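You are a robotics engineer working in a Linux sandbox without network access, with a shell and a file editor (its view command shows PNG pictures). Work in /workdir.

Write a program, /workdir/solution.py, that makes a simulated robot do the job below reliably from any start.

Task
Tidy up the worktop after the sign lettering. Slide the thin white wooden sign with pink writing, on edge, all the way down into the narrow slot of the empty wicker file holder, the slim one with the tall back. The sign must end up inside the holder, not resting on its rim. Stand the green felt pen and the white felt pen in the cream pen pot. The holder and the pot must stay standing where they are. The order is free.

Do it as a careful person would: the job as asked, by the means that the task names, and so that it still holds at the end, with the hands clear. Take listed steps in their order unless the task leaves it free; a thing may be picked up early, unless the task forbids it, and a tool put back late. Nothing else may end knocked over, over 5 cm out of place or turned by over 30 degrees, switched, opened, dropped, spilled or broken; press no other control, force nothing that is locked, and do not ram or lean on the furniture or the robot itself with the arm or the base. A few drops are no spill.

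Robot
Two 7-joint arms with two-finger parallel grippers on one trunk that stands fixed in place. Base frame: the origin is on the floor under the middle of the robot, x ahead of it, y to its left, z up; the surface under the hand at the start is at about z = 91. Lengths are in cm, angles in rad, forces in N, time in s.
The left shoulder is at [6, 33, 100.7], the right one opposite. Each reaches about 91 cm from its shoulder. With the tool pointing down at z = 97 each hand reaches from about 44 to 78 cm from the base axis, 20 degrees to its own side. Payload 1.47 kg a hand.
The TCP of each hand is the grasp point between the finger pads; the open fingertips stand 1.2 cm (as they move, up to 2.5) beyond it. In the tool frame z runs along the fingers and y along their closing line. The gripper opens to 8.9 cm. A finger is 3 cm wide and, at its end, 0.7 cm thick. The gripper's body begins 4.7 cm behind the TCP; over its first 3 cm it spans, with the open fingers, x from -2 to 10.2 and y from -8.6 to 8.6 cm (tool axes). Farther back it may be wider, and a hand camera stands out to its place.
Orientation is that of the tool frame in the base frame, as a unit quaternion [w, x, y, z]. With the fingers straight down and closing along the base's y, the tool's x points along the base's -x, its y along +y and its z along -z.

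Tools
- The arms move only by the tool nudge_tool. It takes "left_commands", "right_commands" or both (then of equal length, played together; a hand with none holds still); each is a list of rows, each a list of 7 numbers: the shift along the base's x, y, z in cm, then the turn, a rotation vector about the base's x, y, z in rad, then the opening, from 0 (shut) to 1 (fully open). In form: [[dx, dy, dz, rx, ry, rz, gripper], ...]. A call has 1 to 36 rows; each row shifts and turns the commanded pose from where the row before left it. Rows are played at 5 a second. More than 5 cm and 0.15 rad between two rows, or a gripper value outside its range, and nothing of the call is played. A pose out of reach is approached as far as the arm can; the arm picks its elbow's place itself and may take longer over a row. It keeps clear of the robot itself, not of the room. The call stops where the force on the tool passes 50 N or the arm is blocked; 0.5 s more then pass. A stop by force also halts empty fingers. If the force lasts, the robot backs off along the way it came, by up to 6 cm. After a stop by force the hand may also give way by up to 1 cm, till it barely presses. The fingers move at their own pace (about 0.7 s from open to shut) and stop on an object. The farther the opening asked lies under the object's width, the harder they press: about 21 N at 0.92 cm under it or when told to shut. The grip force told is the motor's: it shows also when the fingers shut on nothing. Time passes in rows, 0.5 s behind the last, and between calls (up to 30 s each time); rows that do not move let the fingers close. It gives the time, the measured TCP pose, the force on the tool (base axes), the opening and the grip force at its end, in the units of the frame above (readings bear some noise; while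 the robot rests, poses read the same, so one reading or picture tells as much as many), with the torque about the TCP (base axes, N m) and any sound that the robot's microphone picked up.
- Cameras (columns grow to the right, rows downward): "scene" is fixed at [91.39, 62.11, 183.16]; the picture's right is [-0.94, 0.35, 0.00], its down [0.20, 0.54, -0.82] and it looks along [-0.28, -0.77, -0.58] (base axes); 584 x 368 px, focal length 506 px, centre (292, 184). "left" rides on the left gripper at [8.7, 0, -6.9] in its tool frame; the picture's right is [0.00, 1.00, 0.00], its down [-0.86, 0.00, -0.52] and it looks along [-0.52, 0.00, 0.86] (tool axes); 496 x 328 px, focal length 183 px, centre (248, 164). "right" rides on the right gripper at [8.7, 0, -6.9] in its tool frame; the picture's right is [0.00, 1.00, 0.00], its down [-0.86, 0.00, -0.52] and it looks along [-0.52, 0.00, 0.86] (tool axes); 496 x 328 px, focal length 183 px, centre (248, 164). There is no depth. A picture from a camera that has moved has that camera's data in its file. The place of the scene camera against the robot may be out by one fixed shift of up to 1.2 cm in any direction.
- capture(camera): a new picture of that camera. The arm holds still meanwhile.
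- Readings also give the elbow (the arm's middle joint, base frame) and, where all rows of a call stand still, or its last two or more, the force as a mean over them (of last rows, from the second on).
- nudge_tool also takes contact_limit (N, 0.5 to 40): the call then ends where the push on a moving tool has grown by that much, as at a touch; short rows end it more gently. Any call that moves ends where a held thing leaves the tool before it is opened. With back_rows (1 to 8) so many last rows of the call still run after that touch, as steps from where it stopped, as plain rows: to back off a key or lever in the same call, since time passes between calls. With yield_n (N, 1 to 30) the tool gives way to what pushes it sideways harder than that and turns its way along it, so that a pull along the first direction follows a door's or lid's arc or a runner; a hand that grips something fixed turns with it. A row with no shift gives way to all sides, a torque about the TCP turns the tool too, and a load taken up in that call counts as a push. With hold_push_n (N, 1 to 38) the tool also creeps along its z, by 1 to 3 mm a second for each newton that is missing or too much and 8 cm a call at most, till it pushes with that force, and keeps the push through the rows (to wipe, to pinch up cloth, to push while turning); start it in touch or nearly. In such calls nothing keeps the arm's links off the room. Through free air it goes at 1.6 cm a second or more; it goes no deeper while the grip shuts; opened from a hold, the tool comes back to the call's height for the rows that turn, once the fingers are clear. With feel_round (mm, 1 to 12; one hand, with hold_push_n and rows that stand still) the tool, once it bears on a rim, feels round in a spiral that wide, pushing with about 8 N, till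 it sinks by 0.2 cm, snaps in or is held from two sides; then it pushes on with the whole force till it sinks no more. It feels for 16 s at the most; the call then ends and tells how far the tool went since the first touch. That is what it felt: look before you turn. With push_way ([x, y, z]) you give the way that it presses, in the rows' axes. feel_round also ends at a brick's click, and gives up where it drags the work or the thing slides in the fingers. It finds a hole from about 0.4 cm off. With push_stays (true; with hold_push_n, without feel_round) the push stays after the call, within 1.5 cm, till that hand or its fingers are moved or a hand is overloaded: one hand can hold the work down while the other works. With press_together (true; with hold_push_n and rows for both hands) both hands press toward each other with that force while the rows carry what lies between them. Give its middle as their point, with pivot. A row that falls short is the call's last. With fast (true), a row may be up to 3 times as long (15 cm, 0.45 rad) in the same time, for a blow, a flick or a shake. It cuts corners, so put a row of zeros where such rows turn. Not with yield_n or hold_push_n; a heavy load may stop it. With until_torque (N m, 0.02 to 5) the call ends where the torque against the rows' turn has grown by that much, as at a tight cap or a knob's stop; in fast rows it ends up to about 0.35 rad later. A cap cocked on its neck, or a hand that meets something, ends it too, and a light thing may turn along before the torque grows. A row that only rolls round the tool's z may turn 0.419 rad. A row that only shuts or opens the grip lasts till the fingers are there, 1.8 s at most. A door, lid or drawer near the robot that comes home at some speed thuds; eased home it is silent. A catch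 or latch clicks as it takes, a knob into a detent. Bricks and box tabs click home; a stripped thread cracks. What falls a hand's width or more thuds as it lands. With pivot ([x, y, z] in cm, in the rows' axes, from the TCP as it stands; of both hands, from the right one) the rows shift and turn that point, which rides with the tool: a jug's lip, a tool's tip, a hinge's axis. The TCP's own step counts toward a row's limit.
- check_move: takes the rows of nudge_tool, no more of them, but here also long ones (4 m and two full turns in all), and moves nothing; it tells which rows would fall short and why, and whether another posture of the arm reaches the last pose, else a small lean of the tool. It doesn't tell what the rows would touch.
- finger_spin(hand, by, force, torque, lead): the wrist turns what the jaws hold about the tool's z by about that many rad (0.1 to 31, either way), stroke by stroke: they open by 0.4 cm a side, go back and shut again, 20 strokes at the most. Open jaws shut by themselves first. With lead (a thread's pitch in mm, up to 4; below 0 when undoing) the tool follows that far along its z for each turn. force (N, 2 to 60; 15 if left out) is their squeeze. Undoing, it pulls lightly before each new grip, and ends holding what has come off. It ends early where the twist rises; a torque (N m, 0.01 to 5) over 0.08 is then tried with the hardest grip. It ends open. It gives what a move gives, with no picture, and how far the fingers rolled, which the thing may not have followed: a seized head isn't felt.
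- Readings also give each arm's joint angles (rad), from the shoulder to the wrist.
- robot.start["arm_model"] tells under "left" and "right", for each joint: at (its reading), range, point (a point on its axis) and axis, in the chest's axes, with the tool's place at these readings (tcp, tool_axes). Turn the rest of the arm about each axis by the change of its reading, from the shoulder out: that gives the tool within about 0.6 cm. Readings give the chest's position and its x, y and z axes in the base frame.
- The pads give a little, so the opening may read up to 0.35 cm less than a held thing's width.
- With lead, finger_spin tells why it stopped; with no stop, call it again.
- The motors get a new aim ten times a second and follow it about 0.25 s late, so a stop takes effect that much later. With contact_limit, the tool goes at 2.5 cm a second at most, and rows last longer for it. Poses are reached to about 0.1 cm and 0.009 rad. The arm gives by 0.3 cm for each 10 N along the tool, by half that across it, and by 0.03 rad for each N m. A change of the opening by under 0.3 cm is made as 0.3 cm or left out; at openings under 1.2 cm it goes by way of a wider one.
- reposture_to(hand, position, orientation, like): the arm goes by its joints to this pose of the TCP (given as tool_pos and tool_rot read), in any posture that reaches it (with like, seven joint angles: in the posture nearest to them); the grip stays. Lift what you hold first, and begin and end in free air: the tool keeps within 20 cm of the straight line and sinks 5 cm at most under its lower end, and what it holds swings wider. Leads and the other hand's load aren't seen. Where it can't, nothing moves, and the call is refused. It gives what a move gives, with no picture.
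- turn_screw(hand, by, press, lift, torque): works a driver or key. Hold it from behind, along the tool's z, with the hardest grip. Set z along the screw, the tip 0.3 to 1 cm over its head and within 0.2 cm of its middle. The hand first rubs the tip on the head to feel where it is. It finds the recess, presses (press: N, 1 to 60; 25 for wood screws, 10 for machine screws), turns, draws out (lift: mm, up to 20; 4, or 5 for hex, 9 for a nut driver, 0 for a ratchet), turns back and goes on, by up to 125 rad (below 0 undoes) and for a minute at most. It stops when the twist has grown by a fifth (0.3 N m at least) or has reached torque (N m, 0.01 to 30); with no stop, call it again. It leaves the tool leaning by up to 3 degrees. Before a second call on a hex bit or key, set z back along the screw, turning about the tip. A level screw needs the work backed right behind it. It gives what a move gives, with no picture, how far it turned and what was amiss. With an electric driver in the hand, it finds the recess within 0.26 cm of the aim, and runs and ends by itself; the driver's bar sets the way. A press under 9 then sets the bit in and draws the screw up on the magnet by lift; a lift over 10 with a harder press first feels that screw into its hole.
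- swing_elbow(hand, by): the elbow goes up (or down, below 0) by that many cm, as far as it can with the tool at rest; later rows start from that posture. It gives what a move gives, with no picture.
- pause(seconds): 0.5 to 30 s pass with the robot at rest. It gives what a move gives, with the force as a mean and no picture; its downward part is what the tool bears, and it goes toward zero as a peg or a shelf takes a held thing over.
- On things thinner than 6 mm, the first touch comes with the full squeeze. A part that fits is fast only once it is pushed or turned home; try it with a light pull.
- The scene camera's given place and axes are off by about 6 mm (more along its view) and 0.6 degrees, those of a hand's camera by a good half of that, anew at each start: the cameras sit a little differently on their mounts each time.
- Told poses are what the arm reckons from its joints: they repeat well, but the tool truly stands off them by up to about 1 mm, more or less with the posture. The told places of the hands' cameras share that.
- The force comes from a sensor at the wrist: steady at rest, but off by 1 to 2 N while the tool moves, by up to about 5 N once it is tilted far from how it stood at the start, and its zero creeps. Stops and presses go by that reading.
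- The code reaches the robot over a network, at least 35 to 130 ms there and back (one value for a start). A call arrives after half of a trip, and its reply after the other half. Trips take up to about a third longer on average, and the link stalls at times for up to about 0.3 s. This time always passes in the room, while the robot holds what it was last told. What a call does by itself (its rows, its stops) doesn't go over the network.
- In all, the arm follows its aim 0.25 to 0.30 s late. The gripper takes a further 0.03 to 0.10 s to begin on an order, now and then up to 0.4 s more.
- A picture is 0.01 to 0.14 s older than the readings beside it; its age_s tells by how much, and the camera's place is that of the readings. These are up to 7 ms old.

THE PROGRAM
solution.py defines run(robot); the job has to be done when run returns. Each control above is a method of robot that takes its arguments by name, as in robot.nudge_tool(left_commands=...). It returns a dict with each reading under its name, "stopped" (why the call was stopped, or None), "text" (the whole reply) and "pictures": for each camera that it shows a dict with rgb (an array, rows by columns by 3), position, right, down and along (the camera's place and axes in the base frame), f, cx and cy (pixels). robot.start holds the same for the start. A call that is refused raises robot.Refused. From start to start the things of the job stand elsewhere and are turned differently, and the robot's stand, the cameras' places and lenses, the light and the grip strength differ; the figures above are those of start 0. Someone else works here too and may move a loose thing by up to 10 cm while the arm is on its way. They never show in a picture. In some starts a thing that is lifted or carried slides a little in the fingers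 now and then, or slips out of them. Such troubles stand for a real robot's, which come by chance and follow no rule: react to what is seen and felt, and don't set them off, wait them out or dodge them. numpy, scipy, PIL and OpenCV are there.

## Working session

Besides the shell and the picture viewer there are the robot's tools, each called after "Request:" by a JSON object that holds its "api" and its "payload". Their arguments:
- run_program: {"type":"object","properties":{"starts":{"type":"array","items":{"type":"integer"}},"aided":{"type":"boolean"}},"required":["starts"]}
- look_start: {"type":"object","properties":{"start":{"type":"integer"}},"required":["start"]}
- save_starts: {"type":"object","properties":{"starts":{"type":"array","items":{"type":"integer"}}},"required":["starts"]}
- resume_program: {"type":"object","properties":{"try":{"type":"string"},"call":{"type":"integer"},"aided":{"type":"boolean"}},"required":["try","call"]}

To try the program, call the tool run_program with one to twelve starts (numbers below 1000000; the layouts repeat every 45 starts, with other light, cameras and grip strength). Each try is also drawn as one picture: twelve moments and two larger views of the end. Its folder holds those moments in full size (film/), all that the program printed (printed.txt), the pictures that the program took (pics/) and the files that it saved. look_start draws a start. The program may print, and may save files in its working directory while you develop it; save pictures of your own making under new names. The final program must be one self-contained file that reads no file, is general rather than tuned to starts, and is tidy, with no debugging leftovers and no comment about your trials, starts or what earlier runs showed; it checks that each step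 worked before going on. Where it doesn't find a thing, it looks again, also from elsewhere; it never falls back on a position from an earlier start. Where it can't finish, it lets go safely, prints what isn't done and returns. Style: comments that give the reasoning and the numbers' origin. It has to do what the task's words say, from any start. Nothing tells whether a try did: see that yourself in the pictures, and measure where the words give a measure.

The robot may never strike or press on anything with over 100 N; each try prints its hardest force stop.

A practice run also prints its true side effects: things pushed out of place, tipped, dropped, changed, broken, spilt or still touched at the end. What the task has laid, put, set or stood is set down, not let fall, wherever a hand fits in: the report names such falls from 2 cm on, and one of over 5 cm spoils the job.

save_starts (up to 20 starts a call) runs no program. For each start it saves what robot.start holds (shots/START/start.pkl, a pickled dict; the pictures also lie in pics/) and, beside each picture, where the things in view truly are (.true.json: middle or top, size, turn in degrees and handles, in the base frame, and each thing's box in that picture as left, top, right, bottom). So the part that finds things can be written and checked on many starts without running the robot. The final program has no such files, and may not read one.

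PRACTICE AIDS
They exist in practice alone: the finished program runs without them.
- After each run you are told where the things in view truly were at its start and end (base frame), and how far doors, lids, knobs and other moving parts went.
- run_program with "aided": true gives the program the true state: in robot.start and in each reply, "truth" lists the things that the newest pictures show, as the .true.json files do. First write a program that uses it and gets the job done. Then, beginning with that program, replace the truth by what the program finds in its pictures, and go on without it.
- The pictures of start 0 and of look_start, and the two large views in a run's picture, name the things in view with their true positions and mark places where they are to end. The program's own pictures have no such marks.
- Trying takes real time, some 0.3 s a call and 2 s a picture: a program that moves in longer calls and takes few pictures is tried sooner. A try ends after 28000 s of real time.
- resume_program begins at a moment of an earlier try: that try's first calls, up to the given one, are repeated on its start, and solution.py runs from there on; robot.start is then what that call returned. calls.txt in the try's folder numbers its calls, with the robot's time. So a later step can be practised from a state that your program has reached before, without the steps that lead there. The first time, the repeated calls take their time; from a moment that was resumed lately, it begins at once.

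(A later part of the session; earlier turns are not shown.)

```bash
cd /workdir; ls dev dev/src; wc -l dev/src/*; cat dev/mk.sh; cat dev/src/a_core.py dev/src/b_view.py
```

```text
dev:
base.py
bk.py
common.py
ed.py
fitgeo.py
found.pkl
kin.py
layouts.py
lib.py
m.png
m1.png
m2.png
m3.png
mk.sh
mont.py
pr.sh
showlog.py
src
src_v1
src_v2
summ.py
t1.py
t10.py
t11.py
t12.py
t13.py
t14.py
t15.py
t16.py
t17.py
t18.py
t19.py
t2.py
t20.py
t21.py
t22.py
t23.py
t24.py
t25.py
t26.py
t27.py
t3.py
t4.py
t5.py
t6.py
t7.py
t8.py
t9.py
x1.py
x2.py
x3.py
x4.py
x5.py
x6.py
x7.py

dev/src:
a_core.py
b_view.py
c_things.py
d_plan.py
e_robot.py
f_scene.py
g_job.py
x_survey.py
z_dev.py
  264 dev/src/a_core.py
  120 dev/src/b_view.py
  236 dev/src/c_things.py
  240 dev/src/d_plan.py
   81 dev/src/e_robot.py
  222 dev/src/f_scene.py
  306 dev/src/g_job.py
   36 dev/src/x_survey.py
   47 dev/src/z_dev.py
 1552 total
#!/bin/sh
cd /workdir; cat dev/src/[a-w]_*.py dev/src/z_dev.py $1 > solution.py; python -c "import ast;ast.parse(open('solution.py').read())" && (python -m pyflakes solution.py 2>/dev/null | head)
import itertools
from collections import Counter, namedtuple

import cv2
import numpy as np
from scipy.ndimage import distance_transform_edt, map_coordinates
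from scipy.optimize import least_squares
from scipy.sparse.csgraph import dijkstra
from scipy.spatial import KDTree
from scipy.spatial.transform import Rotation

TOP = 91.0  # height of the worktop
HANDS = ("left", "right")
OTHER = {"left": "right", "right": "left"}
X, Y, Z = 0, 1, 2


class Trouble(Exception):
    """A step did not work out; the message says what was seen or felt."""


class Stuck(Trouble):
    """There is nothing to try as things stand."""


# ---------------------------------------------------------------- frames
# A pose is a 4 x 4 matrix (cm). Leading array axes hold many poses at once.

def shift(v):
    v = np.asarray(v, float)
    pose = np.zeros(v.shape[:-1] + (4, 4)) + np.eye(4)
    pose[..., :3, 3] = v
    return pose


def turn(axis, angle):
    angle = np.asarray(angle, float)
    pose = np.zeros(angle.shape + (4, 4)) + np.eye(4)
    i, j = (axis + 1) % 3, (axis + 2) % 3
    pose[..., i, i] = pose[..., j, j] = np.cos(angle)
    pose[..., j, i] = np.sin(angle)
    pose[..., i, j] = -np.sin(angle)
    return pose


def twist(six):
    """The pose that shifts by six[:3] and turns by the rotation vector six[3:]."""
    pose = shift(six[:3])
    pose[:3, :3] = Rotation.from_rotvec(six[3:]).as_matrix()
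    return pose


def inverse(pose):
    return np.linalg.inv(pose)


def place(pose, points):
    """Points given in a pose's own axes, in the axes that the pose is given in."""
    return np.asarray(points, float) @ np.swapaxes(pose[..., :3, :3], -1, -2) + pose[..., None, :3, 3]


def unit(v):
    v = np.asarray(v, float)
    return v / np.maximum(np.linalg.norm(v, axis=-1, keepdims=True), 1e-9)


def difference(start, end):
    """Shift and rotation vector, in base axes, that lead from one pose to another."""
    spin = Rotation.from_matrix(end[..., :3, :3] @ np.swapaxes(start[..., :3, :3], -1, -2))
    return end[..., :3, 3] - start[..., :3, 3], spin.as_rotvec()


def apart(a, b):
    """The distance and the angle between two poses."""
    return tuple(np.linalg.norm(part, axis=-1) for part in difference(a, b))


def raised(pose, height):
    return shift((0, 0, height)) @ pose


def aim(position, z, y):
    """The pose at a position whose z axis is z and whose y axis is nearest to y."""
    z = unit(z)
    x = unit(np.cross(y, z))
    pose = shift(position)
    pose[:3, :3] = np.stack([x, np.cross(z, x), z], 1)
    return pose


def box(pose, low, high):
    """An obstacle: the matrix that takes base points to its middle, and its half sizes."""
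    low, high = np.array(low, float), np.array(high, float)
    return inverse(pose @ shift((low + high) / 2)), (high - low) / 2


def box_gap(obstacle, points):
    """Distance of points from a box, below zero inside it."""
    to_box, half = obstacle
    out = np.abs(points @ to_box[:3, :3].T + to_box[:3, 3]) - half
    beyond = np.maximum(out, 0)
    deepest = np.maximum(np.maximum(out[..., X], out[..., Y]), out[..., Z])
    return np.sqrt(np.einsum("...i,...i", beyond, beyond)) + np.minimum(deepest, 0)


# ---------------------------------------------------------------- the arms
# Link lengths as in robot.start["arm_model"]; the left arm counts its odd joints backward.
SHOULDER = {"left": np.array([6.0, 33.0, 100.7]), "right": np.array([6.0, -33.0, 100.7])}
SENSE = {"left": np.array([-1.0, 1, -1, 1, -1, 1, -1]), "right": np.ones(7)}
UPPER, FORE, WRIST = np.array([5.25, 0, 29.3]), np.array([-7.75, 0, 34.25]), np.array([-7.6, 0, 24.7])
NONE = np.zeros(3)
CHAIN = ((NONE, Z), (NONE, Y), (NONE, Z), (UPPER, Y), (FORE, Z), (NONE, Y), (WRIST, Z))
# Joint ranges used here. They end short of the stops, of the straight elbow (0.4)
# and of the bends at which the hand would meet its own arm.
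Q_LOW = np.array([-2.9, -1.9, -2.9, 0.58, -2.9, -1.45, -2.85])
Q_HIGH = np.array([2.9, 1.9, 2.9, 2.75, 2.9, 2.6, 2.85])
FULL_OPEN = 8.88

# Balls (x, y, z, radius) that cover the links, keyed by the joint whose frame they ride in.
# They are sized on pictures of the robot and err on the large side.
LINK_BALLS = {
    2: np.array([(0, 0, 9, 10.5), (0, 0, 16, 9), (1.5, 0, 23, 8)]),
    3: np.array([(0, 0, 0, 9.5), (-5, 0, 5, 8.5), (-7.75, 0, 12, 6), (-7.75, 0, 17, 6),
                 (-7.75, 0, 22, 6.5), (-7.75, 0, 28, 7)]),
    5: np.array([(0, 0, 0, 7.3), (-3.5, 0, 1, 6.3), (-7.6, 0, -0.5, 5.3), (-7.6, 0, 4, 5)]),
}
# The same links and the hand as boxes, for the arm that stands still.
LINK_BOXES = {2: ((-9, -11, -8), (12, 11, 36)), 3: ((-14, -9, -7), (6, 9, 40)),
              5: ((-13, -8, -7), (6, 8, 10)), 6: ((-11.5, -8.7, -16), (6, 8.7, 2.5))}
MAST = box(np.eye(4), (-15, -5, 70), (-5, 5, 200))  # the post between the shoulders


def joint_frames(hand, q):
    q = np.asarray(q, float) * SENSE[hand]
    frames, pose = [], shift(SHOULDER[hand])
    for i, (offset, axis) in enumerate(CHAIN):
        pose = pose @ shift(offset) @ turn(axis, q[..., i])
        frames.append(pose)
    return frames


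def tool_at(hand, q):
    return joint_frames(hand, q)[6] @ turn(Z, np.pi)


def postures(hand, pose, count=58):
    """All joint angles that reach a tool pose, easiest first, for `count` angles of the last joint.

    That angle fixes the wrist, the wrist's distance fixes the elbow's bend, and the
    remaining joints follow with two choices each at wrist and shoulder.
    """
    q7 = np.linspace(Q_LOW[6], Q_HIGH[6], count)
    wrist = pose @ turn(Z, np.pi - q7) @ shift(-WRIST)
    home = place(inverse(wrist), [SHOULDER[hand]])[:, 0]
    a, b = np.linalg.norm(UPPER), np.linalg.norm(FORE)
    cosine = ((home ** 2).sum(1) - a * a - b * b) / (2 * a * b)
    q4 = np.arccos(np.clip(cosine, -1, 1)) + np.arccos(UPPER @ FORE / (a * b))
    back = -FORE - place(turn(Y, -q4), [UPPER])[:, 0]
    ratio = back[:, Z] / np.hypot(home[:, X], home[:, Z])
    solved = (np.abs(cosine) < 1) & (np.abs(ratio) < 1)
    found = [np.zeros((0, 7))]
    for bend in (1, -1) if solved.any() else ():
        q6 = bend * np.arccos(np.clip(ratio, -1, 1)) - np.arctan2(home[:, X], home[:, Z])
        bent = place(turn(Y, q6), home[:, None])[:, 0]
        q5 = np.arctan2(back[:, Y], back[:, X]) - np.arctan2(bent[:, Y], bent[:, X])
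        upper = wrist @ turn(Y, -q6) @ turn(Z, -q5) @ turn(Y, -q4)
        for lean in (1, -1):
            q1 = np.arctan2(lean * upper[:, 1, 2], lean * upper[:, 0, 2])
            q2 = lean * np.arccos(np.clip(upper[:, 2, 2], -1, 1))
            q3 = np.arctan2(lean * upper[:, 2, 1], -lean * upper[:, 2, 0])
            q = np.stack([q1, q2, q3, q4, q5, q6, q7], 1)
            q = ((q + np.pi) % (2 * np.pi) - np.pi) * SENSE[hand]
            found.append(q[solved & in_range(q)])
    found = np.concatenate(found)
    return found[np.argsort(strain(found))]


def stretch(hand, tools):
    """The least distance from shoulder to wrist with which tool poses can be reached."""
    home = place(inverse(tools), [SHOULDER[hand]])[..., 0, :]
    return np.hypot(np.hypot(home[..., X], home[..., Y]) + WRIST[X], home[..., Z] + WRIST[Z])


def in_range(q):
    return ((q >= Q_LOW) & (q <= Q_HIGH)).all(-1)


def strain(q):
    """How awkward a posture is: near the ends of the ranges, stretched, or twisted."""
    near_end = np.maximum(0.5 - np.minimum(q - Q_LOW, Q_HIGH - q), 0)
    straight_wrist = np.maximum(0.3 - np.abs(q[..., 5]), 0)
    twisted = q ** 2 @ np.array([0.25, 0.05, 0.3, 0, 0.1, 0, 0.05])
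    return 10 * (near_end ** 2).sum(-1) + 8 * straight_wrist ** 2 + twisted


def follow(hand, q, goal, steps):
    """The postures passed on a straight move to a pose, and whether it gets there.

    The controller takes the smallest joint change for each step, and so does this.
    """
    path = [q]
    for left in list(range(steps, 0, -1)) + [1]:
        frames = joint_frames(hand, q)
        tool = frames[6] @ turn(Z, np.pi)
        error = np.concatenate(difference(tool, goal), -1) / left
        axes = np.stack([f[..., :3, axis] for f, (_, axis) in zip(frames, CHAIN)], -2) * SENSE[hand][:, None]
        levers = tool[..., None, :3, 3] - np.stack([f[..., :3, 3] for f in frames], -2)
        effect = np.concatenate([np.cross(axes, levers), axes], -1)
        square = np.swapaxes(effect, -1, -2) @ effect + 1e-4 * np.eye(6)
        q = q + np.clip((effect @ np.linalg.solve(square, error[..., None]))[..., 0], -0.4, 0.4)
        path.append(q)
    path = np.stack(path, -2)
    distance, angle = apart(tool_at(hand, q), goal)
    return path, (distance < 0.1) & (angle < 0.01) & in_range(path[..., 1:, :]).all(-1)


def fingertip(width):
    """How far the fingertips stand beyond the TCP: they swing on 5.5 cm links."""
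    return np.sqrt(5.5 ** 2 - (width / 2 - 0.9) ** 2) - 3.0


def hand_balls(width):
    """Balls that cover fingers, links, body and camera, in the tool frame."""
    tip = fingertip(width)
    balls = [(0, 0, -16, 4.8), (9.2, 0, -7.7, 2.5), (6, 0, -10.5, 1.4), (-4.2, 0, -9.3, 2.9)]
    for side in (1, -1):
        balls += [(0, side * 2.4, -6, 3), (0, side * 2, -9.5, 3.6), (0, side * 1.7, -12.5, 4),
                  (0, side * (4.2 + 0.3 * width), tip - 7.3, 1.9), (0, side * (width / 2 + 1.8), tip - 5.9, 1.6)]
        # A finger is 0.7 cm thick for its last 1.8 cm, and 1.3 cm up to its link.
        for xs, out, back, radius in (((-1.05, 0, 1.05), 0.33, (0.5, 1.4), 0.5), ((-0.8, 0.8), 0.62, (2.4, 3.5), 0.75),
                                      ((-0.7, 0.7), 1.0, (4.7,), 0.95)):
            balls += [(x, side * (width / 2 + out), tip - z, radius) for x in xs for z in back]
    return np.array(balls)


def arm_balls(hand, q, on_tool):
    """Centres and radii of all balls of an arm; `on_tool` are those that ride with the tool."""
    frames = joint_frames(hand, q)
    parts = [(frames[i], balls) for i, balls in LINK_BALLS.items()]
    parts.append((frames[6] @ turn(Z, np.pi), on_tool))
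    return (np.concatenate([place(frame, balls[:, :3]) for frame, balls in parts], -2),
            np.concatenate([balls[:, 3] for _, balls in parts]))


def arm_boxes(hand, q):
    frames = joint_frames(hand, q)
    return [box(frames[i], *corners) for i, corners in LINK_BOXES.items()]


def clearance(hand, q, on_tool, obstacles):
    """Least gap between an arm and the obstacles, the mast and its own foot.

    Fingers have to come very near the worktop, so there each ball only has to
    stay off by a share of its size; one that does not makes the gap negative.
    """
    centres, radii = arm_balls(hand, q, on_tool)
    height = centres[..., Z] - 1.15 * radii - TOP
    gap = np.where(height < 0, height, np.inf)
    gap[..., 0] = np.inf  # the shoulder is behind the worktop's edge
    for obstacle in obstacles + [MAST]:
        gap = np.minimum(gap, box_gap(obstacle, centres) - radii)
    foot = box(shift(SHOULDER[hand]), (-10, -12, -30), (10, 12, 10))
    outer = slice(len(LINK_BALLS[2]) + len(LINK_BALLS[3]), None)
    return np.minimum(gap.min(-1), (box_gap(foot, centres[..., outer, :]) - radii[outer]).min(-1))


# ---------------------------------------------------------------- pictures

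class View:
    """One picture with its camera, and with the pixels that the robot covers marked."""

    def __init__(self, name, picture, mounts, robot_balls):
        self.name, self.mounts = name, mounts
        self.told = aim(picture["position"], picture["along"], picture["down"])
        self.focal, self.centre = picture["f"], np.array([picture["cx"], picture["cy"]])
        self.rgb = np.asarray(picture["rgb"], np.float32)
        self.grey = self.rgb.mean(2)
        self.size = np.array(self.grey.shape[::-1])
        self.robot = self._covered_by(*robot_balls)
        self.tints = {}

    def camera(self, mount=None):
        return self.told @ twist(self.mounts[self.name] if mount is None else mount)

    def project(self, points):
        """Pixel places of points; those behind the camera fall far outside the picture."""
        camera = self.camera()
        local = (points - camera[:3, 3]) @ camera[:3, :3]
        return self.centre + self.focal * local[..., :2] / np.maximum(local[..., 2:], 1e-3)

    def rays(self, pixels, mount=None):
        local = np.concatenate([(pixels - self.centre) / self.focal, np.ones(pixels.shape[:-1] + (1,))], -1)
        return unit(local @ self.camera(mount)[:3, :3].T)

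    def on_worktop(self, pixels, mount=None):
        eye, rays = self.camera(mount)[:3, 3], self.rays(pixels, mount)
        return eye[:2] + rays[..., :2] * (TOP - eye[Z]) / rays[..., 2:]

    def read(self, image, pixels, outside):
        """The nearest pixels' values, and `outside` beyond the picture's border."""
        index = np.clip(pixels, 0, self.size - 1).astype(int)
        within = (pixels[..., 0] > 1) & (pixels[..., 1] > 1)
        within &= (pixels[..., 0] < self.size[0] - 1) & (pixels[..., 1] < self.size[1] - 1)
        return np.where(within, image[index[..., 1], index[..., 0]], outside)

    def _covered_by(self, centres, radii):
        columns, rows = np.meshgrid(*[np.arange(1, n, 2.0) for n in self.size])
        offsets = centres - self.camera()[:3, 3]
        distance = np.linalg.norm(offsets, axis=1)
        seen = distance > radii + 1.5  # leaves out the camera's own housing
        widths = np.sqrt(1 - ((radii[seen] + 0.15) / distance[seen]) ** 2)
        covered = (self.rays(np.stack([columns, rows], -1)) @ unit(offsets[seen]).T > widths).any(-1)
        return cv2.resize(covered.astype(np.uint8), tuple(self.size), interpolation=cv2.INTER_NEAREST) > 0


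def floor_grid(step):
    """Points on the worktop's plane over all that the arms can reach."""
    x, y = np.meshgrid(np.arange(22, 104, step), np.arange(-78, 56, step), indexing="ij")
    return np.stack([x, y, np.full_like(x, TOP)], -1)


def speckle_matches(views):
    """Pairs of pixels in which two pictures show the same speckles of the worktop.

    Each picture is redrawn as if seen from straight above, where 6 cm patches of
    the pattern look alike and lie at most 2.6 cm apart.
    """
    step, half, reach = 0.2, 15, 13
    grid = floor_grid(step)
    flats = []
    for view in views:
        pixels = view.project(grid)
        log = np.log(view.grey + 10)
        flat = cv2.remap(log, (pixels - 0.5).astype(np.float32), None, cv2.INTER_CUBIC)
        fine = cv2.GaussianBlur(flat, (0, 0), 0.8) - cv2.GaussianBlur(flat, (0, 0), 3)
        bare = view.read(~view.robot & (cv2.blur(view.grey, (5, 5)) < 100), pixels, False)
        flats.append((fine, cv2.erode(bare.astype(np.uint8), np.ones((2 * half + 5,) * 2))))
    matches = []
    border = half + reach
    for a, b in itertools.combinations(range(len(views)), 2):
        (fine_a, bare_a), (fine_b, bare_b) = flats[a], flats[b]
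        pairs = []
        for i, j in itertools.product(*[range(border, n - border, 20) for n in fine_a.shape]):
            if not (bare_a[i, j] and bare_b[i, j]):
                continue
            likeness = cv2.matchTemplate(fine_b[i - border:i + border + 1, j - border:j + border + 1],
                                         fine_a[i - half:i + half + 1, j - half:j + half + 1], cv2.TM_CCOEFF_NORMED)
            m, n = np.unravel_index(likeness.argmax(), likeness.shape)
            if likeness[m, n] > 0.55 and 0 < m < 2 * reach and 0 < n < 2 * reach:
                moved = [m + summit(*likeness[m - 1:m + 2, n]) - reach, n + summit(*likeness[m, n - 1:n + 2]) - reach, 0]
                pairs.append((grid[i, j], grid[i, j] + step * np.array(moved)))
        if len(pairs) >= 4:
            pairs = np.array(pairs)
            matches.append((views[a], views[a].project(pairs[:, 0]), views[b], views[b].project(pairs[:, 1])))
    return matches


def summit(before, at, after):
    """Where the parabola through three evenly spaced values peaks, from the middle one."""
    return np.clip((after - before) / np.maximum(4 * at - 2 * before - 2 * after, 1e-9), -0.5, 0.5)


def calibrate(views, mounts):
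    """Finds how each camera really sits, since all must see each speckle at the same place.

    Returns the places of the speckles on which the cameras then agree.
    """
    matches = speckle_matches(views)
    names = list(mounts)
    # The stated errors: about 0.35 cm and 0.35 degrees on a hand, and more for the scene camera.
    spread = np.array([[1.2] * 3 + [0.011] * 3 if name == "scene" else [0.35] * 3 + [0.006] * 3 for name in names])

    def misfit(values):
        trial = dict(zip(names, values.reshape(-1, 6) * spread))
        apart = [a.on_worktop(in_a, trial[a.name]) - b.on_worktop(in_b, trial[b.name])
                 for a, in_a, b, in_b in matches]
        return np.concatenate([gap.ravel() / 0.15 for gap in apart] + [values])

    values = np.zeros(spread.size)
    for scale in (5.0, 1.0):
        values = least_squares(misfit, values, loss="cauchy", f_scale=scale).x
    mounts.update(zip(names, values.reshape(-1, 6) * spread))
    return np.concatenate([a.on_worktop(in_a)[np.linalg.norm(a.on_worktop(in_a) - b.on_worktop(in_b), axis=1) < 0.25]
                           for a, in_a, b, in_b in matches] + [np.zeros((0, 2))])
```

```bash
cd /workdir; cat dev/src/c_things.py
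```

```text
# ---------------------------------------------------------------- the things and how to find them

def oblong(x, y_low, y_high, z):
    return np.array([(x, y_low, z), (x, y_high, z), (-x, y_high, z), (-x, y_low, z)], float)


def rod(start, end, radius, sides):
    """A round bar as its two end rings."""
    start, end = np.array(start, float), np.array(end, float)
    angles = np.linspace(0, 2 * np.pi, sides, endpoint=False)
    ring = radius * np.stack([np.cos(angles), np.sin(angles), np.zeros(sides)], 1)
    return tuple(place(aim(point, end - start, (0.1, 1, 0)), ring) for point in (start, end))


class Shape:
    """A thing as convex solids, each spanned by two rings of corners, with points along its edges."""

    def __init__(self, solids, spacing, roughness):
        self.roughness = roughness  # cm by which the real outline wanders from the model's
        self.corners = [np.concatenate(rings) for rings in solids]
        self.planes, samples = [], []
        for low, high in solids:
            count, middle = len(low), (low + high).mean(0) / 2
            after = np.roll(np.arange(count), -1)
            normals = unit(np.vstack([np.cross(low[after] - low, high - low),
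                                      [np.cross(ring[1] - ring[0], ring[2] - ring[1]) for ring in (low, high)]]))
            anchors = np.vstack([low, low[0], high[0]])
            normals *= np.sign(((anchors - middle) * normals).sum(1))[:, None]
            self.planes.append((normals, (anchors * normals).sum(1)))
            for i, j in enumerate(after):
                for a, b, face in ((low[i], low[j], count), (high[i], high[j], count + 1), (low[j], high[j], j)):
                    parts = max(1, round(np.linalg.norm(b - a) / spacing))
                    samples += [(a + (b - a) * (k + 0.5) / parts, unit(b - a), normals[i], normals[face], middle)
                                for k in range(parts)]
        self.samples = np.array(samples).swapaxes(0, 1)

    def gap(self, points):
        """About how far points lie outside the shape."""
        return np.min([(points @ normals.T - offsets).max(-1) for normals, offsets in self.planes], 0)

    def blocks(self, pose, eye, points):
        """Whether the shape stands between an eye and each of some points."""
        eye, points = place(inverse(pose), [eye])[0], place(inverse(pose), points)
        blocked = np.zeros(len(points), bool)
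        for normals, offsets in self.planes:
            rate = (points - eye) @ normals.T
            crossing = (offsets - normals @ eye) / np.where(rate == 0, 1e-9, rate)
            blocked |= np.where(rate < 0, crossing, 0).max(1) < np.where(rate < 0, 1, crossing).min(1).clip(max=1)
        return blocked

    def outline(self, pose, eye):
        """Points where the sight grazes the shape, the way outward there, and the half width behind them."""
        points, along, face_a, face_b, middles = self.samples
        sight = points - place(inverse(pose), [eye])
        grazed = (sight * face_a).sum(1) * (sight * face_b).sum(1) < 0
        outward = unit(np.cross(along, sight))[grazed]
        depth = ((points - middles)[grazed] * outward).sum(1)
        return place(pose, points[grazed]), (outward * np.sign(depth)[:, None]) @ pose[:3, :3].T, np.abs(depth)


# Sizes in cm, measured on the things. The sign's origin is the middle of its lower edge, with x
# along it. Its stiff cord hanger leans backward (+y) and ends in a narrow neck from KNEE to CROWN.
BOARD = (9.0, 0.3, 8.5)
ROOT, KNEE, CROWN = np.array([6.1, -0.07, 8.5]), np.array([1.18, 2.12, 13.65]), np.array([1.15, 3.3, 15.15])
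MIRRORED = np.array([-1, 1, 1])
CORD = [(ROOT, KNEE), (KNEE, CROWN), (CROWN, CROWN * MIRRORED),
        (CROWN * MIRRORED, KNEE * MIRRORED), (KNEE * MIRRORED, ROOT * MIRRORED)]
SIGN = Shape([tuple(oblong(BOARD[X], -BOARD[Y], BOARD[Y], z) for z in (0, BOARD[Z]))]
             + [rod(a, b, 0.17, 4) for a, b in CORD], 0.8, 0.03)
# The holder's origin is the middle of its foot; its slot runs along y toward the tall back.
RIM, BACK_TOP, HOLDER_FLOOR = 13.0, 30.0, 0.6
HOLDER = Shape([(oblong(4.6, -10.87, 10.87, 0), oblong(5.88, -12.08, 12.08, RIM)),
                (oblong(5.45, 8.7, 11.45, RIM), oblong(5.2, 8.65, 11.4, BACK_TOP))], 0.8, 0.2)
POT_RADIUS, POT_HEIGHT, POT_FLOOR = 4.1, 10.2, 0.4
POT = Shape([(rod(NONE, (0, 0, 1), 3.65, 24)[0], rod(NONE, (0, 0, POT_HEIGHT), POT_RADIUS, 24)[1])], 0.8, 0.05)
PEN_RADIUS, PEN_HALF = 0.55, 7.1  # a pen's origin is its middle, with z along it
PEN = Shape([rod((0, 0, -PEN_HALF), (0, 0, PEN_HALF), PEN_RADIUS, 8)], 0.8, 0.05)


def tint(view, colour):
    """How strongly each pixel shows a colour: 0 is not at all, 1 surely. "pale" is whatever outshines the worktop."""
    if colour not in view.tints:
        red, green, blue = cv2.split(view.rgb)
        if colour == "green":
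            strength = ((green - np.maximum(red, blue)) / (green + 20) - 0.04) / 0.25
        elif colour == "red":
            strength = ((red - np.maximum(green, blue)) / (red + 20) - 0.25) / 0.3
        elif colour == "bluer":
            strength = np.log((blue + 10) / (red + 10)) / 0.18
        else:
            below = view.read(np.where(view.robot, 255, red), view.project(floor_grid(2.0)), 255)
            dark = np.median(below[below < 90]) if (below < 90).any() else 40.0
            strength = (red - dark - 12) / (dark + 40)
        view.tints[colour] = strength.astype(np.float32)
    return view.tints[colour]


def hidden(view, things):
    """Pixels that the robot or any of the (shape, pose) pairs covers."""
    mask = view.robot.astype(np.uint8)
    for shape, pose in things:
        for corners in shape.corners:
            pixels = view.project(place(pose, corners))
            if np.abs(pixels).max() < 1e4:
                cv2.fillConvexPoly(mask, cv2.convexHull(np.round(16 * pixels - 8).astype(np.int32)), 1, shift=4)
    return mask > 0


def filled(views, colour, points, others):
    """How surely a thing of this colour fills each point: every picture that sees it has to agree."""
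    total, count = 0.0, 0.0
    for view in views:
        image = np.where(hidden(view, others), -1, cv2.blur(tint(view, colour).clip(0, 1), (2, 2), anchor=(0, 0)))
        value = view.read(image, view.project(points) - 0.5, -1)
        total, count = total + np.where(value >= 0, np.log(np.abs(value) + 0.1), 0), count + (value >= 0)
    return np.exp((total + 0.5 * np.log(0.1)) / (count + 0.5)) - 0.1


def guesses(views, shape, colour, stance, others, near):
    """Likely poses of a thing that rests in a known stance on the worktop, turned any way.

    Level cuts through the thing must be filled, and a band round them empty.
    """
    step, heights, stance = 0.5, stance.heights, stance.pose
    grid = floor_grid(step)
    allowed = np.linalg.norm(grid[..., :2] - near[:2, 3], axis=-1) < 12 if near is not None else True
    cuts = [filled(views, colour, grid + (0, 0, z), others).astype(np.float32) for z in heights]
    extent = np.ceil(np.linalg.norm(place(stance, np.concatenate(shape.corners))[:, :2], axis=1).max()) + 3
    x, y = np.meshgrid(*[np.arange(-extent, extent + step / 2, step)] * 2, indexing="ij")
    yaws = np.radians(np.arange(0, 360, 6) if extent > 8 else [0])
    scores = np.zeros((len(yaws),) + grid.shape[:2], np.float32)
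    for score, yaw in zip(scores, yaws):
        for cut, z in zip(cuts, heights):
            gap = shape.gap(place(inverse(turn(Z, yaw) @ stance), np.stack([x, y, np.full_like(x, z)], -1)))
            inner, band = (gap < 0.15) & (gap > -2), (gap > 0.8) & (gap < 2.5)
            score += cv2.filter2D(cut, -1, inner / max(inner.sum(), 1) - band / band.sum())
    scores, poses = np.where(allowed, scores, -np.inf), []
    for _ in range(4):
        k, i, j = np.unravel_index(scores.argmax(), scores.shape)
        poses.append(shift(grid[i, j]) @ turn(Z, yaws[k]) @ stance)
        similar = np.cos(yaws - yaws[k]) > 0.9
        scores[similar, max(i - 6, 0):i + 7, max(j - 6, 0):j + 7] = -np.inf
    return poses


def streaks(views, colour, lines, beside, vessel, others, in_sight):
    """How well each row of points in a vessel stands out in a colour from the strips `beside` cm to either side.

    Near 1 means that it does so wherever it is `in_sight` of an eye and not hidden by
    the other things; plain ground gives 0 or less.
    """
    total, count = 0.0, 0.0
    for view in views:
        image, eye = tint(view, colour), view.camera()[:3, 3]
        if colour == "white":  # has to be bluer than the cream or the wicker
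            walls = tint(view, "bluer")[hidden(view, [vessel]) & ~view.robot & (image > 0.8)]
            if len(walls) < 20:
                continue
            image = np.minimum(image, (tint(view, "bluer") - np.median(walls)) / 0.6)
        sideways = unit(np.cross(lines[:, -1:] - lines[:, :1], eye - lines))
        pixels = view.project(np.array([lines + side * sideways for side in (-beside, 0, beside)]))
        seen = in_sight(eye) & ~view.read(hidden(view, others), pixels, True).any(0)
        left, middle, right = view.read(image.clip(0, 1), pixels, 0)
        total = total + ((middle - (left + right) / 2) * seen).sum(1)
        count = count + seen.sum(1)
    return (total + np.zeros(len(lines))) / (count + lines.shape[1])


def edges(view, shape, colour, pose, others, reach):
    """Searches across the outline, `reach` cm either way, for where the colour ends.

    Returns the visible outline points, their outward ways, the size of a pixel
    there, how far out the edge lies, and how clear it is.
    """
    eye = view.camera()[:3, 3]
    points, outward, depth = shape.outline(pose, eye)
    pixel = np.linalg.norm(points - eye, axis=1) / view.focal
    beside = points + outward * np.maximum(2.5 * pixel, 0.4)[:, None]
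    free = ~view.read(hidden(view, [(shape, pose)]), view.project(beside), True)
    free &= ~view.read(view.robot, view.project(points), True)
    for other, at in others:
        free &= ~(other.blocks(at, eye, points) | other.blocks(at, eye, beside))
    backed = view.read(hidden(view, others), view.project(np.array([points, beside])), True).any(0)
    if colour == "pale":
        free &= ~backed
    points, outward, depth, pixel, backed = (part[free] for part in (points, outward, depth, pixel, backed))
    step = np.maximum(pixel / 2, reach / 12)
    offsets = step[:, None] * np.arange(-17, 18)
    across = np.moveaxis(view.project(points[:, None] + offsets[..., None] * outward[:, None])[..., ::-1] - 0.5, -1, 0)
    profile = map_coordinates(tint(view, colour), across, order=1, mode="nearest")
    if colour == "white":  # in front of another pale thing, only its yellower hue tells the edge
        hue = map_coordinates(tint(view, "bluer"), across, order=1, mode="nearest")
        own = np.where(profile > 0.8, hue, -9).max(1, keepdims=True)
        profile[backed] = np.minimum(profile, hue - own + 1.4)[backed]
    weights = np.array([0.2, 0.25, 0.3, 0.25, 0, -0.25, -0.3, -0.25, -0.2])
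    drop, raw_drop = np.lib.stride_tricks.sliding_window_view(np.array([profile.clip(0, 1), profile]), 9, 2) @ weights
    offsets = offsets[:, 4:-4]
    nearness = 1 - 0.4 * (offsets / np.maximum(reach, 3 * step)[:, None]) ** 2
    best = (drop * np.maximum(nearness, 0))[:, 1:-1].argmax(1) + 1
    rows = np.arange(len(best))
    clear = drop[rows, best]
    # Clipping picks the right edge, but shifts bright ones outward; the unclipped fall tells where it is.
    near = np.abs(offsets - offsets[rows, best, None]) <= 1.2 * pixel[:, None]
    best = np.where(near, raw_drop, -np.inf)[:, 1:-1].argmax(1) + 1
    found = offsets[rows, best] + step * summit(*(raw_drop[rows, best + k] for k in (-1, 0, 1)))
    # A thing thinner than the blur of three pixels looks that wide.
    found -= np.maximum(1.5 * pixel - depth, 0) * 0.8
    return points, outward, pixel, found, clear


def fit(views, shape, colour, pose, others, freedom, pivot=None):
    """Moves a pose until the shape's outline lies on the pictures' edges.

    `freedom` gives the likely size of its shifts along and turns about the axes of
    `pivot`, by default the base axes at the thing's origin. Returns the pose, the share
    of the visible outline that has an edge under it, and that outline's point count.
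    """
    pivot = shift(pose[:3, 3]) if pivot is None else pivot
    start, amounts = inverse(pivot) @ pose, np.zeros(6)
    for reach in (1.5, 1.0, 0.6, 0.4):
        points, outward, pixel, found, clear = map(np.concatenate, zip(
            *[edges(view, shape, colour, pose, others, reach) for view in views]))
        outward = outward @ pivot[:3, :3]
        levers = place(inverse(pivot), points) - (amounts * freedom)[:3]
        effect = np.hstack([outward, np.cross(levers, outward)]) * freedom
        wanted = found + effect @ amounts
        noise = np.hypot(np.hypot(0.35 * pixel, shape.roughness), reach / 5)
        for _ in range(6):
            miss = wanted - effect @ amounts
            weight = np.clip(2.5 * clear - 0.25, 0, 1) / (noise ** 2 + miss ** 2 / 3) / 4
            amounts = np.linalg.solve(effect.T * weight @ effect + np.eye(6), effect.T * weight @ wanted)
        pose = pivot @ twist(amounts * freedom) @ start
    agree = (clear > 0.2) & (np.abs(wanted - effect @ amounts) < pixel + 2 * shape.roughness)
    return pose, agree.sum() / (len(agree) + 10), len(agree)
```

```bash
cd /workdir; cat dev/src/d_plan.py
```

```text
# ---------------------------------------------------------------- grips, places and ways

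# A thing's pose where it rests, its pose clear above that, and how poor a choice the place is.
Place = namedtuple("Place", "low high cost")
# A way for an arm to hold a thing at a place: its postures clear above, and drawn back from the grip.
Visit = namedtuple("Visit", "place cost high back")
Move = namedtuple("Move", "cost hand grip take put")
LIFT = 5.0  # how far a thing goes straight up from the worktop


class Grip:
    """A way to hold a thing: the tool's pose in the thing's frame, and the fingers' widths.

    They come `gaping` wide, shut to `held`, and let go by opening to `loose`.
    """

    def __init__(self, pose, held, gaping, loose, cost):
        self.pose, self.held, self.gaping, self.loose, self.cost = pose, held, gaping, loose, cost

    def at(self, pose):
        """The same grip, as it really sits."""
        return Grip(pose, self.held, self.gaping, self.loose, 0)


def grip_at(tips, z, y, held, gaping, loose, cost):
    return Grip(aim(tips, z, y) @ shift((0, 0, -fingertip(held))), held, gaping, loose, cost)


def sign_grips():
    """Grips on the hanger's neck, which stays above the holder's rim, and on the board's corners.

    On the neck the pads must keep off the sloping cord below, which would squeeze the sign out.
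    """
    up, across = unit((CROWN - KNEE) * (0, 1, 1)), np.array([1.0, 0, 0])
    knee, grips = KNEE * (0, 1, 1), []
    for flip in (1, -1):
        for lean in np.radians(np.arange(-100, 101, 12.5)):
            # Shut across the neck's width; an edge of the 3 cm pads crosses it 0.3 cm above the knee.
            z = np.array([0, np.sin(lean), -np.cos(lean)])
            side = np.cross(across, z)
            slant = up @ side
            offset = 1.06 * slant * side if -up @ z > abs(slant) else 1.5 * np.sign(slant) * side + 0.75 * z
            grips.append(grip_at(knee + 0.3 * up + offset, z, flip * across, 2.7, 4.2, 4.2, 0.15 * lean ** 2))
        for lean in np.radians(np.arange(-60, 61, 15)):
            # Shut flat on the neck, which lets the hand come from along the board.
            z = np.sin(lean) * across - np.cos(lean) * up
            grips.append(grip_at(knee + 1.15 * up + 1.1 * z, z, flip * np.cross(up, across), 0.4, 2.0, 2.0, 1.5))
        for lean, end in itertools.product(np.radians([0, 30, 55, 80]), (1, -1)):
            z = np.array([-end * np.sin(lean), 0, -np.cos(lean)])
            grips.append(grip_at((end * 7.9, 0, 7.2) + z, z, (0, flip, 0), 0.6, 2.6, 2.6, 1.0))
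    return grips


def pen_grips():
    """Grips at the +z end of a pen that lies with its x axis down, the fingertips just off the worktop.

    Held so, the fingers stay above the pot's rim when the pen stands on the pot's floor.
    They let go narrowly, as other pens stand close by.
    """
    grips = []
    for lean, inset in ((0, -0.2), (0.25, 0), (0.5, 0.3)):
        z, x = np.array([np.cos(lean), 0, -np.sin(lean)]), np.array([np.sin(lean), 0, np.cos(lean)])
        lowest_corner = np.array([PEN_RADIUS - 0.12, 0, PEN_HALF - inset])
        grips.append(grip_at(lowest_corner - 1.5 * x, z, (0, -1, 0), 1.0, 2.3, 1.7, 6 * lean ** 2))
    return grips


def lifts(shape, pose):
    """The places from which a thing can be lifted: a pen may be taken at either end."""
    alike = [pose, pose @ turn(X, np.pi)] if shape is PEN else [pose]
    return [Place(low, raised(low, LIFT), 0) for low in alike]


def slot_places(holder):
    """Where the sign may stand in the holder.

    The slot's floor is 19.7 by 7.2 cm and the tall back overhangs it by 1.3 cm, which
    leaves the 18 cm board little play; a little askew it has more. It enters 5 degrees
    more askew, where the slot is wider, and 0.7 cm farther from the back.
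    """
    places = []
    for flip, way, (skew, cost) in itertools.product((1, -1), (1, -1), ((14, 0), (19, 0.8), (7, 1))):
        low = holder @ shift((0, -0.55, HOLDER_FLOOR)) @ turn(Z, np.radians(90 * flip + way * skew))
        high = holder @ shift((0, -1.25, RIM + 1.2)) @ turn(Z, np.radians(90 * flip + way * (skew + 5)))
        places.append(Place(low, high, cost))
    return places


def pot_places(pot, standing):
    """Where a pen may stand in the pot, leaning on the rim and clear of the pens in it.

    A pen that leans straight outward stays as it is put; another may slide along the rim.
    """
    places = []
    rolls = turn(Z, np.radians(np.arange(0, 360, 12))) @ shift((0, 0, PEN_HALF))
    for bearing, foot, askew in itertools.product(np.radians(np.arange(0, 360, 15)), (1.0, 1.8, 2.5), (0, -0.5, 0.5)):
        # At the rim, the pen's axis is a pen's radius and 0.3 cm of play inside the 3.8 cm opening.
        low = np.array([foot * np.cos(askew), foot * np.sin(askew), POT_FLOOR])
        pose = shift(pot[:3, 3]) @ turn(Z, bearing) @ aim(low, (2.95, 0, POT_HEIGHT) - low, (0, 1, 0))
        swept = place(pose, [(0, 0, z) for z in range(15)])[:, None] + [(0, 0, z) for z in range(0, 15, 2)]
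        gap = min([PEN.gap(place(inverse(pen), swept)).min() - PEN_RADIUS for pen in standing], default=2)
        if gap > 0.4:
            cost = 3 * max(1.5 - gap, 0) ** 2 + (0.8 if foot > 2 else 0) + abs(askew)
            places += [Place(rolled, raised(rolled, 2 * PEN_HALF + 1.2), cost) for rolled in pose @ rolls]
    return places


def thing_boxes(shape, pose):
    if shape is HOLDER:
        return [box(pose, (-5.9, -12.1, 0), (-4.7, 12.1, RIM)), box(pose, (4.7, -12.1, 0), (5.9, 12.1, RIM)),
                box(pose, (-5.9, -12.1, 0), (5.9, -10.9, RIM)), box(pose, (-5.7, 8.4, 0), (5.7, 11.8, BACK_TOP))]
    if shape is POT:  # four bars that make an octagon
        return [box(pose @ turn(Z, k * np.pi / 4), (-POT_RADIUS, -1.7, 0), (POT_RADIUS, 1.7, POT_HEIGHT))
                for k in range(4)]
    if shape is SIGN:
        return [box(pose, (-BOARD[X], -BOARD[Y], 0), BOARD), box(pose, (-5, 0, BOARD[Z]), (5, 3.4, 15.3))]
    return [box(pose, (-PEN_RADIUS, -PEN_RADIUS, -PEN_HALF), (PEN_RADIUS, PEN_RADIUS, PEN_HALF))]


def thing_balls(shape, pose):
    """A carried thing as balls."""
    if shape is SIGN:
        points = [(x, 0, z) for x in np.linspace(-8.3, 8.3, 7) for z in (0.7, 4.2, 7.8)] + [(-4, 1, 11), (4, 1, 11)]
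    else:
        points = [(0, 0, z) for z in np.linspace(-6.5, 6.5, 7)]
    return np.c_[place(pose, points), np.ones(len(points))]


def room(poses, balls, obstacles):
    """Least gap between the obstacles and balls that ride with each of the poses."""
    centres = place(poses, balls[:, :3])
    return np.min([(box_gap(obstacle, centres) - balls[:, 3]).min(-1) for obstacle in obstacles], 0)


def drawn_back(tool):
    """The pose from which the fingers go straight to a grip, and to which they leave it."""
    return raised(tool, 1.5) @ shift((0, 0, -5))


def cramped(gap):
    """The cost of passing things closely."""
    return 0.7 * np.maximum(2 - gap, 0) ** 2 + 4 * np.maximum(0.8 - gap, 0)


def promising(hand, lows, highs, costs, balls, obstacles):
    """Indices of the tool poses in reach where the hand alone has room: the best few from each direction."""
    far = np.maximum(stretch(hand, lows), stretch(hand, highs))
    index = np.flatnonzero(far < np.linalg.norm(UPPER) + np.linalg.norm(FORE))
    if not len(index):
        return []
    gap = room(lows[index], balls, obstacles)
    rank = costs[index] + cramped(gap) + 0.3 * np.maximum(far[index] - 60, 0)
    best = {}
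    for i in index[gap > 0.2][np.argsort(rank[gap > 0.2])]:
        best.setdefault(tuple(np.round(lows[i, :3, 1:3] * (1, 4)).ravel()), []).append(i)
    return [i for similar in best.values() for i in similar[:3]]


def visits(hand, grip, places, balls, obstacles):
    """The ways for an arm to hold a thing at places, such that it can go straight up, and straight back."""
    lows, highs, costs = map(np.array, zip(*places))
    lows, highs = lows @ grip.pose, highs @ grip.pose
    index, chosen = [], []
    for i in promising(hand, lows, highs, costs, balls, obstacles):
        q = postures(hand, lows[i])
        if len(q):
            q = q[clearance(hand, q, balls, obstacles) > 0.2]
        for _ in range(5):  # the easiest postures that differ clearly
            if len(q):
                index.append(i)
                chosen.append(q[0])
                q = q[np.abs(q - q[0]).max(1) > 0.45]
    if not index:
        return []
    up, can_rise = follow(hand, np.array(chosen), highs[index], 4)
    out, can_leave = follow(hand, np.array(chosen), drawn_back(lows[index]), 2)
    paths = np.concatenate([up, out], 1)
    gap = clearance(hand, paths, balls, obstacles).min(1)
    cost = costs[index] + strain(paths).max(1) + cramped(gap)
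    return [Visit(places[index[k]], cost[k], up[k, -1], out[k, -1])
            for k in np.flatnonzero(can_rise & can_leave & (gap > 0.2))]


def easiest(takes, puts):
    """The move of least cost, given the visits for each hand and grip at its two ends; None if there is none."""
    moves = [Move(take.cost + put.cost + grip.cost + 0.15 * np.abs(take.high - put.high).sum(), hand, grip, take, put)
             for hand, grip in takes for take in takes[hand, grip] for put in puts.get((hand, grip), [])]
    return min(moves, key=lambda move: move.cost, default=None)


def cheapest_way(hand, nodes, balls, obstacles, toll, patience):
    """The way from the first posture to the second through the others, with 3 cm of room or as much as the ends have.

    Stretches are tested only as they come up, for `patience` rounds; None if no way is clear by then.
    `toll` tells what it costs besides to pass each of some tool poses.
    """
    gaps = clearance(hand, nodes, balls, obstacles)
    nodes = np.vstack([nodes[:2], nodes[2:][in_range(nodes[2:]) & (gaps[2:] > min(1.5, gaps[:2].min()))]])
    tools = tool_at(hand, nodes)
    tolls, measures = toll(tools), np.c_[nodes, tools[:, :3, 3] / 15]  # 15 cm take about as long as a radian
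    spans = np.linalg.norm(measures[:, None] - measures, axis=-1) + 0.15
    costs, tested = spans * (1 + (tolls[:, None] + tolls) / 2), np.eye(len(nodes), dtype=bool)
    for _ in range(patience):
        total, before = dijkstra(costs, indices=0, return_predecessors=True)
        if total[1] > 1e5:
            break
        way = [1]
        while way[0]:
            way.insert(0, before[way[0]])
        untested = [(a, b) for a, b in zip(way, way[1:]) if not tested[a, b]]
        if not untested:
            return nodes[way]
        for a, b in untested:
            passed = np.linspace(nodes[a], nodes[b], int(np.linalg.norm(nodes[a] - nodes[b]) / 0.03) + 3)
            needed = np.minimum((gaps[:2] - 0.3 + 3 * np.linalg.norm(passed[:, None] - nodes[:2], axis=-1)).min(1), 3)
            clear = (clearance(hand, passed, balls, obstacles) > needed).all()
            costs[a, b] = costs[b, a] = spans[a, b] * (1 + toll(tool_at(hand, passed)).mean()) if clear else 1e6
            tested[a, b] = tested[b, a] = True
    return None


def route(hand, start, goal, balls, obstacles, toll):
    """Postures that lead from start to goal, out of a wide net; with a toll to pay, out of ever finer ones after it."""
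    chance, count = np.random.default_rng(0), 250
    line = start + chance.uniform(-0.2, 1.2, (count, 1)).clip(0, 1) * (goal - start)
    aside = np.c_[chance.normal(0, 8, (count, 2)), chance.uniform(-15, 25, count).clip(0)]
    shifted = follow(hand, line, shift(aside) @ tool_at(hand, line), 4)[0][:, -1]
    nodes = np.vstack([start, goal, shifted, line + chance.normal(0, 0.45, line.shape)])
    way = cheapest_way(hand, nodes, balls, obstacles, toll, 2000)
    if way is None:
        raise Trouble(f"there is no clear way for the {hand} arm")
    for spread in (0.2, 0.1, 0.05) if toll(tool_at(hand, way)).any() else ():
        at = chance.uniform(0, len(way) - 1, 100)
        line = way[at.astype(int)] + (at % 1)[:, None] * np.diff(way, axis=0)[at.astype(int)]
        near = line + chance.normal(0, spread, line.shape) * chance.uniform(0, 1, (100, 1))
        better = cheapest_way(hand, np.vstack([start, goal, way[1:-1], near]), balls, obstacles, toll, 120)
        way = way if better is None else better
    return way
```

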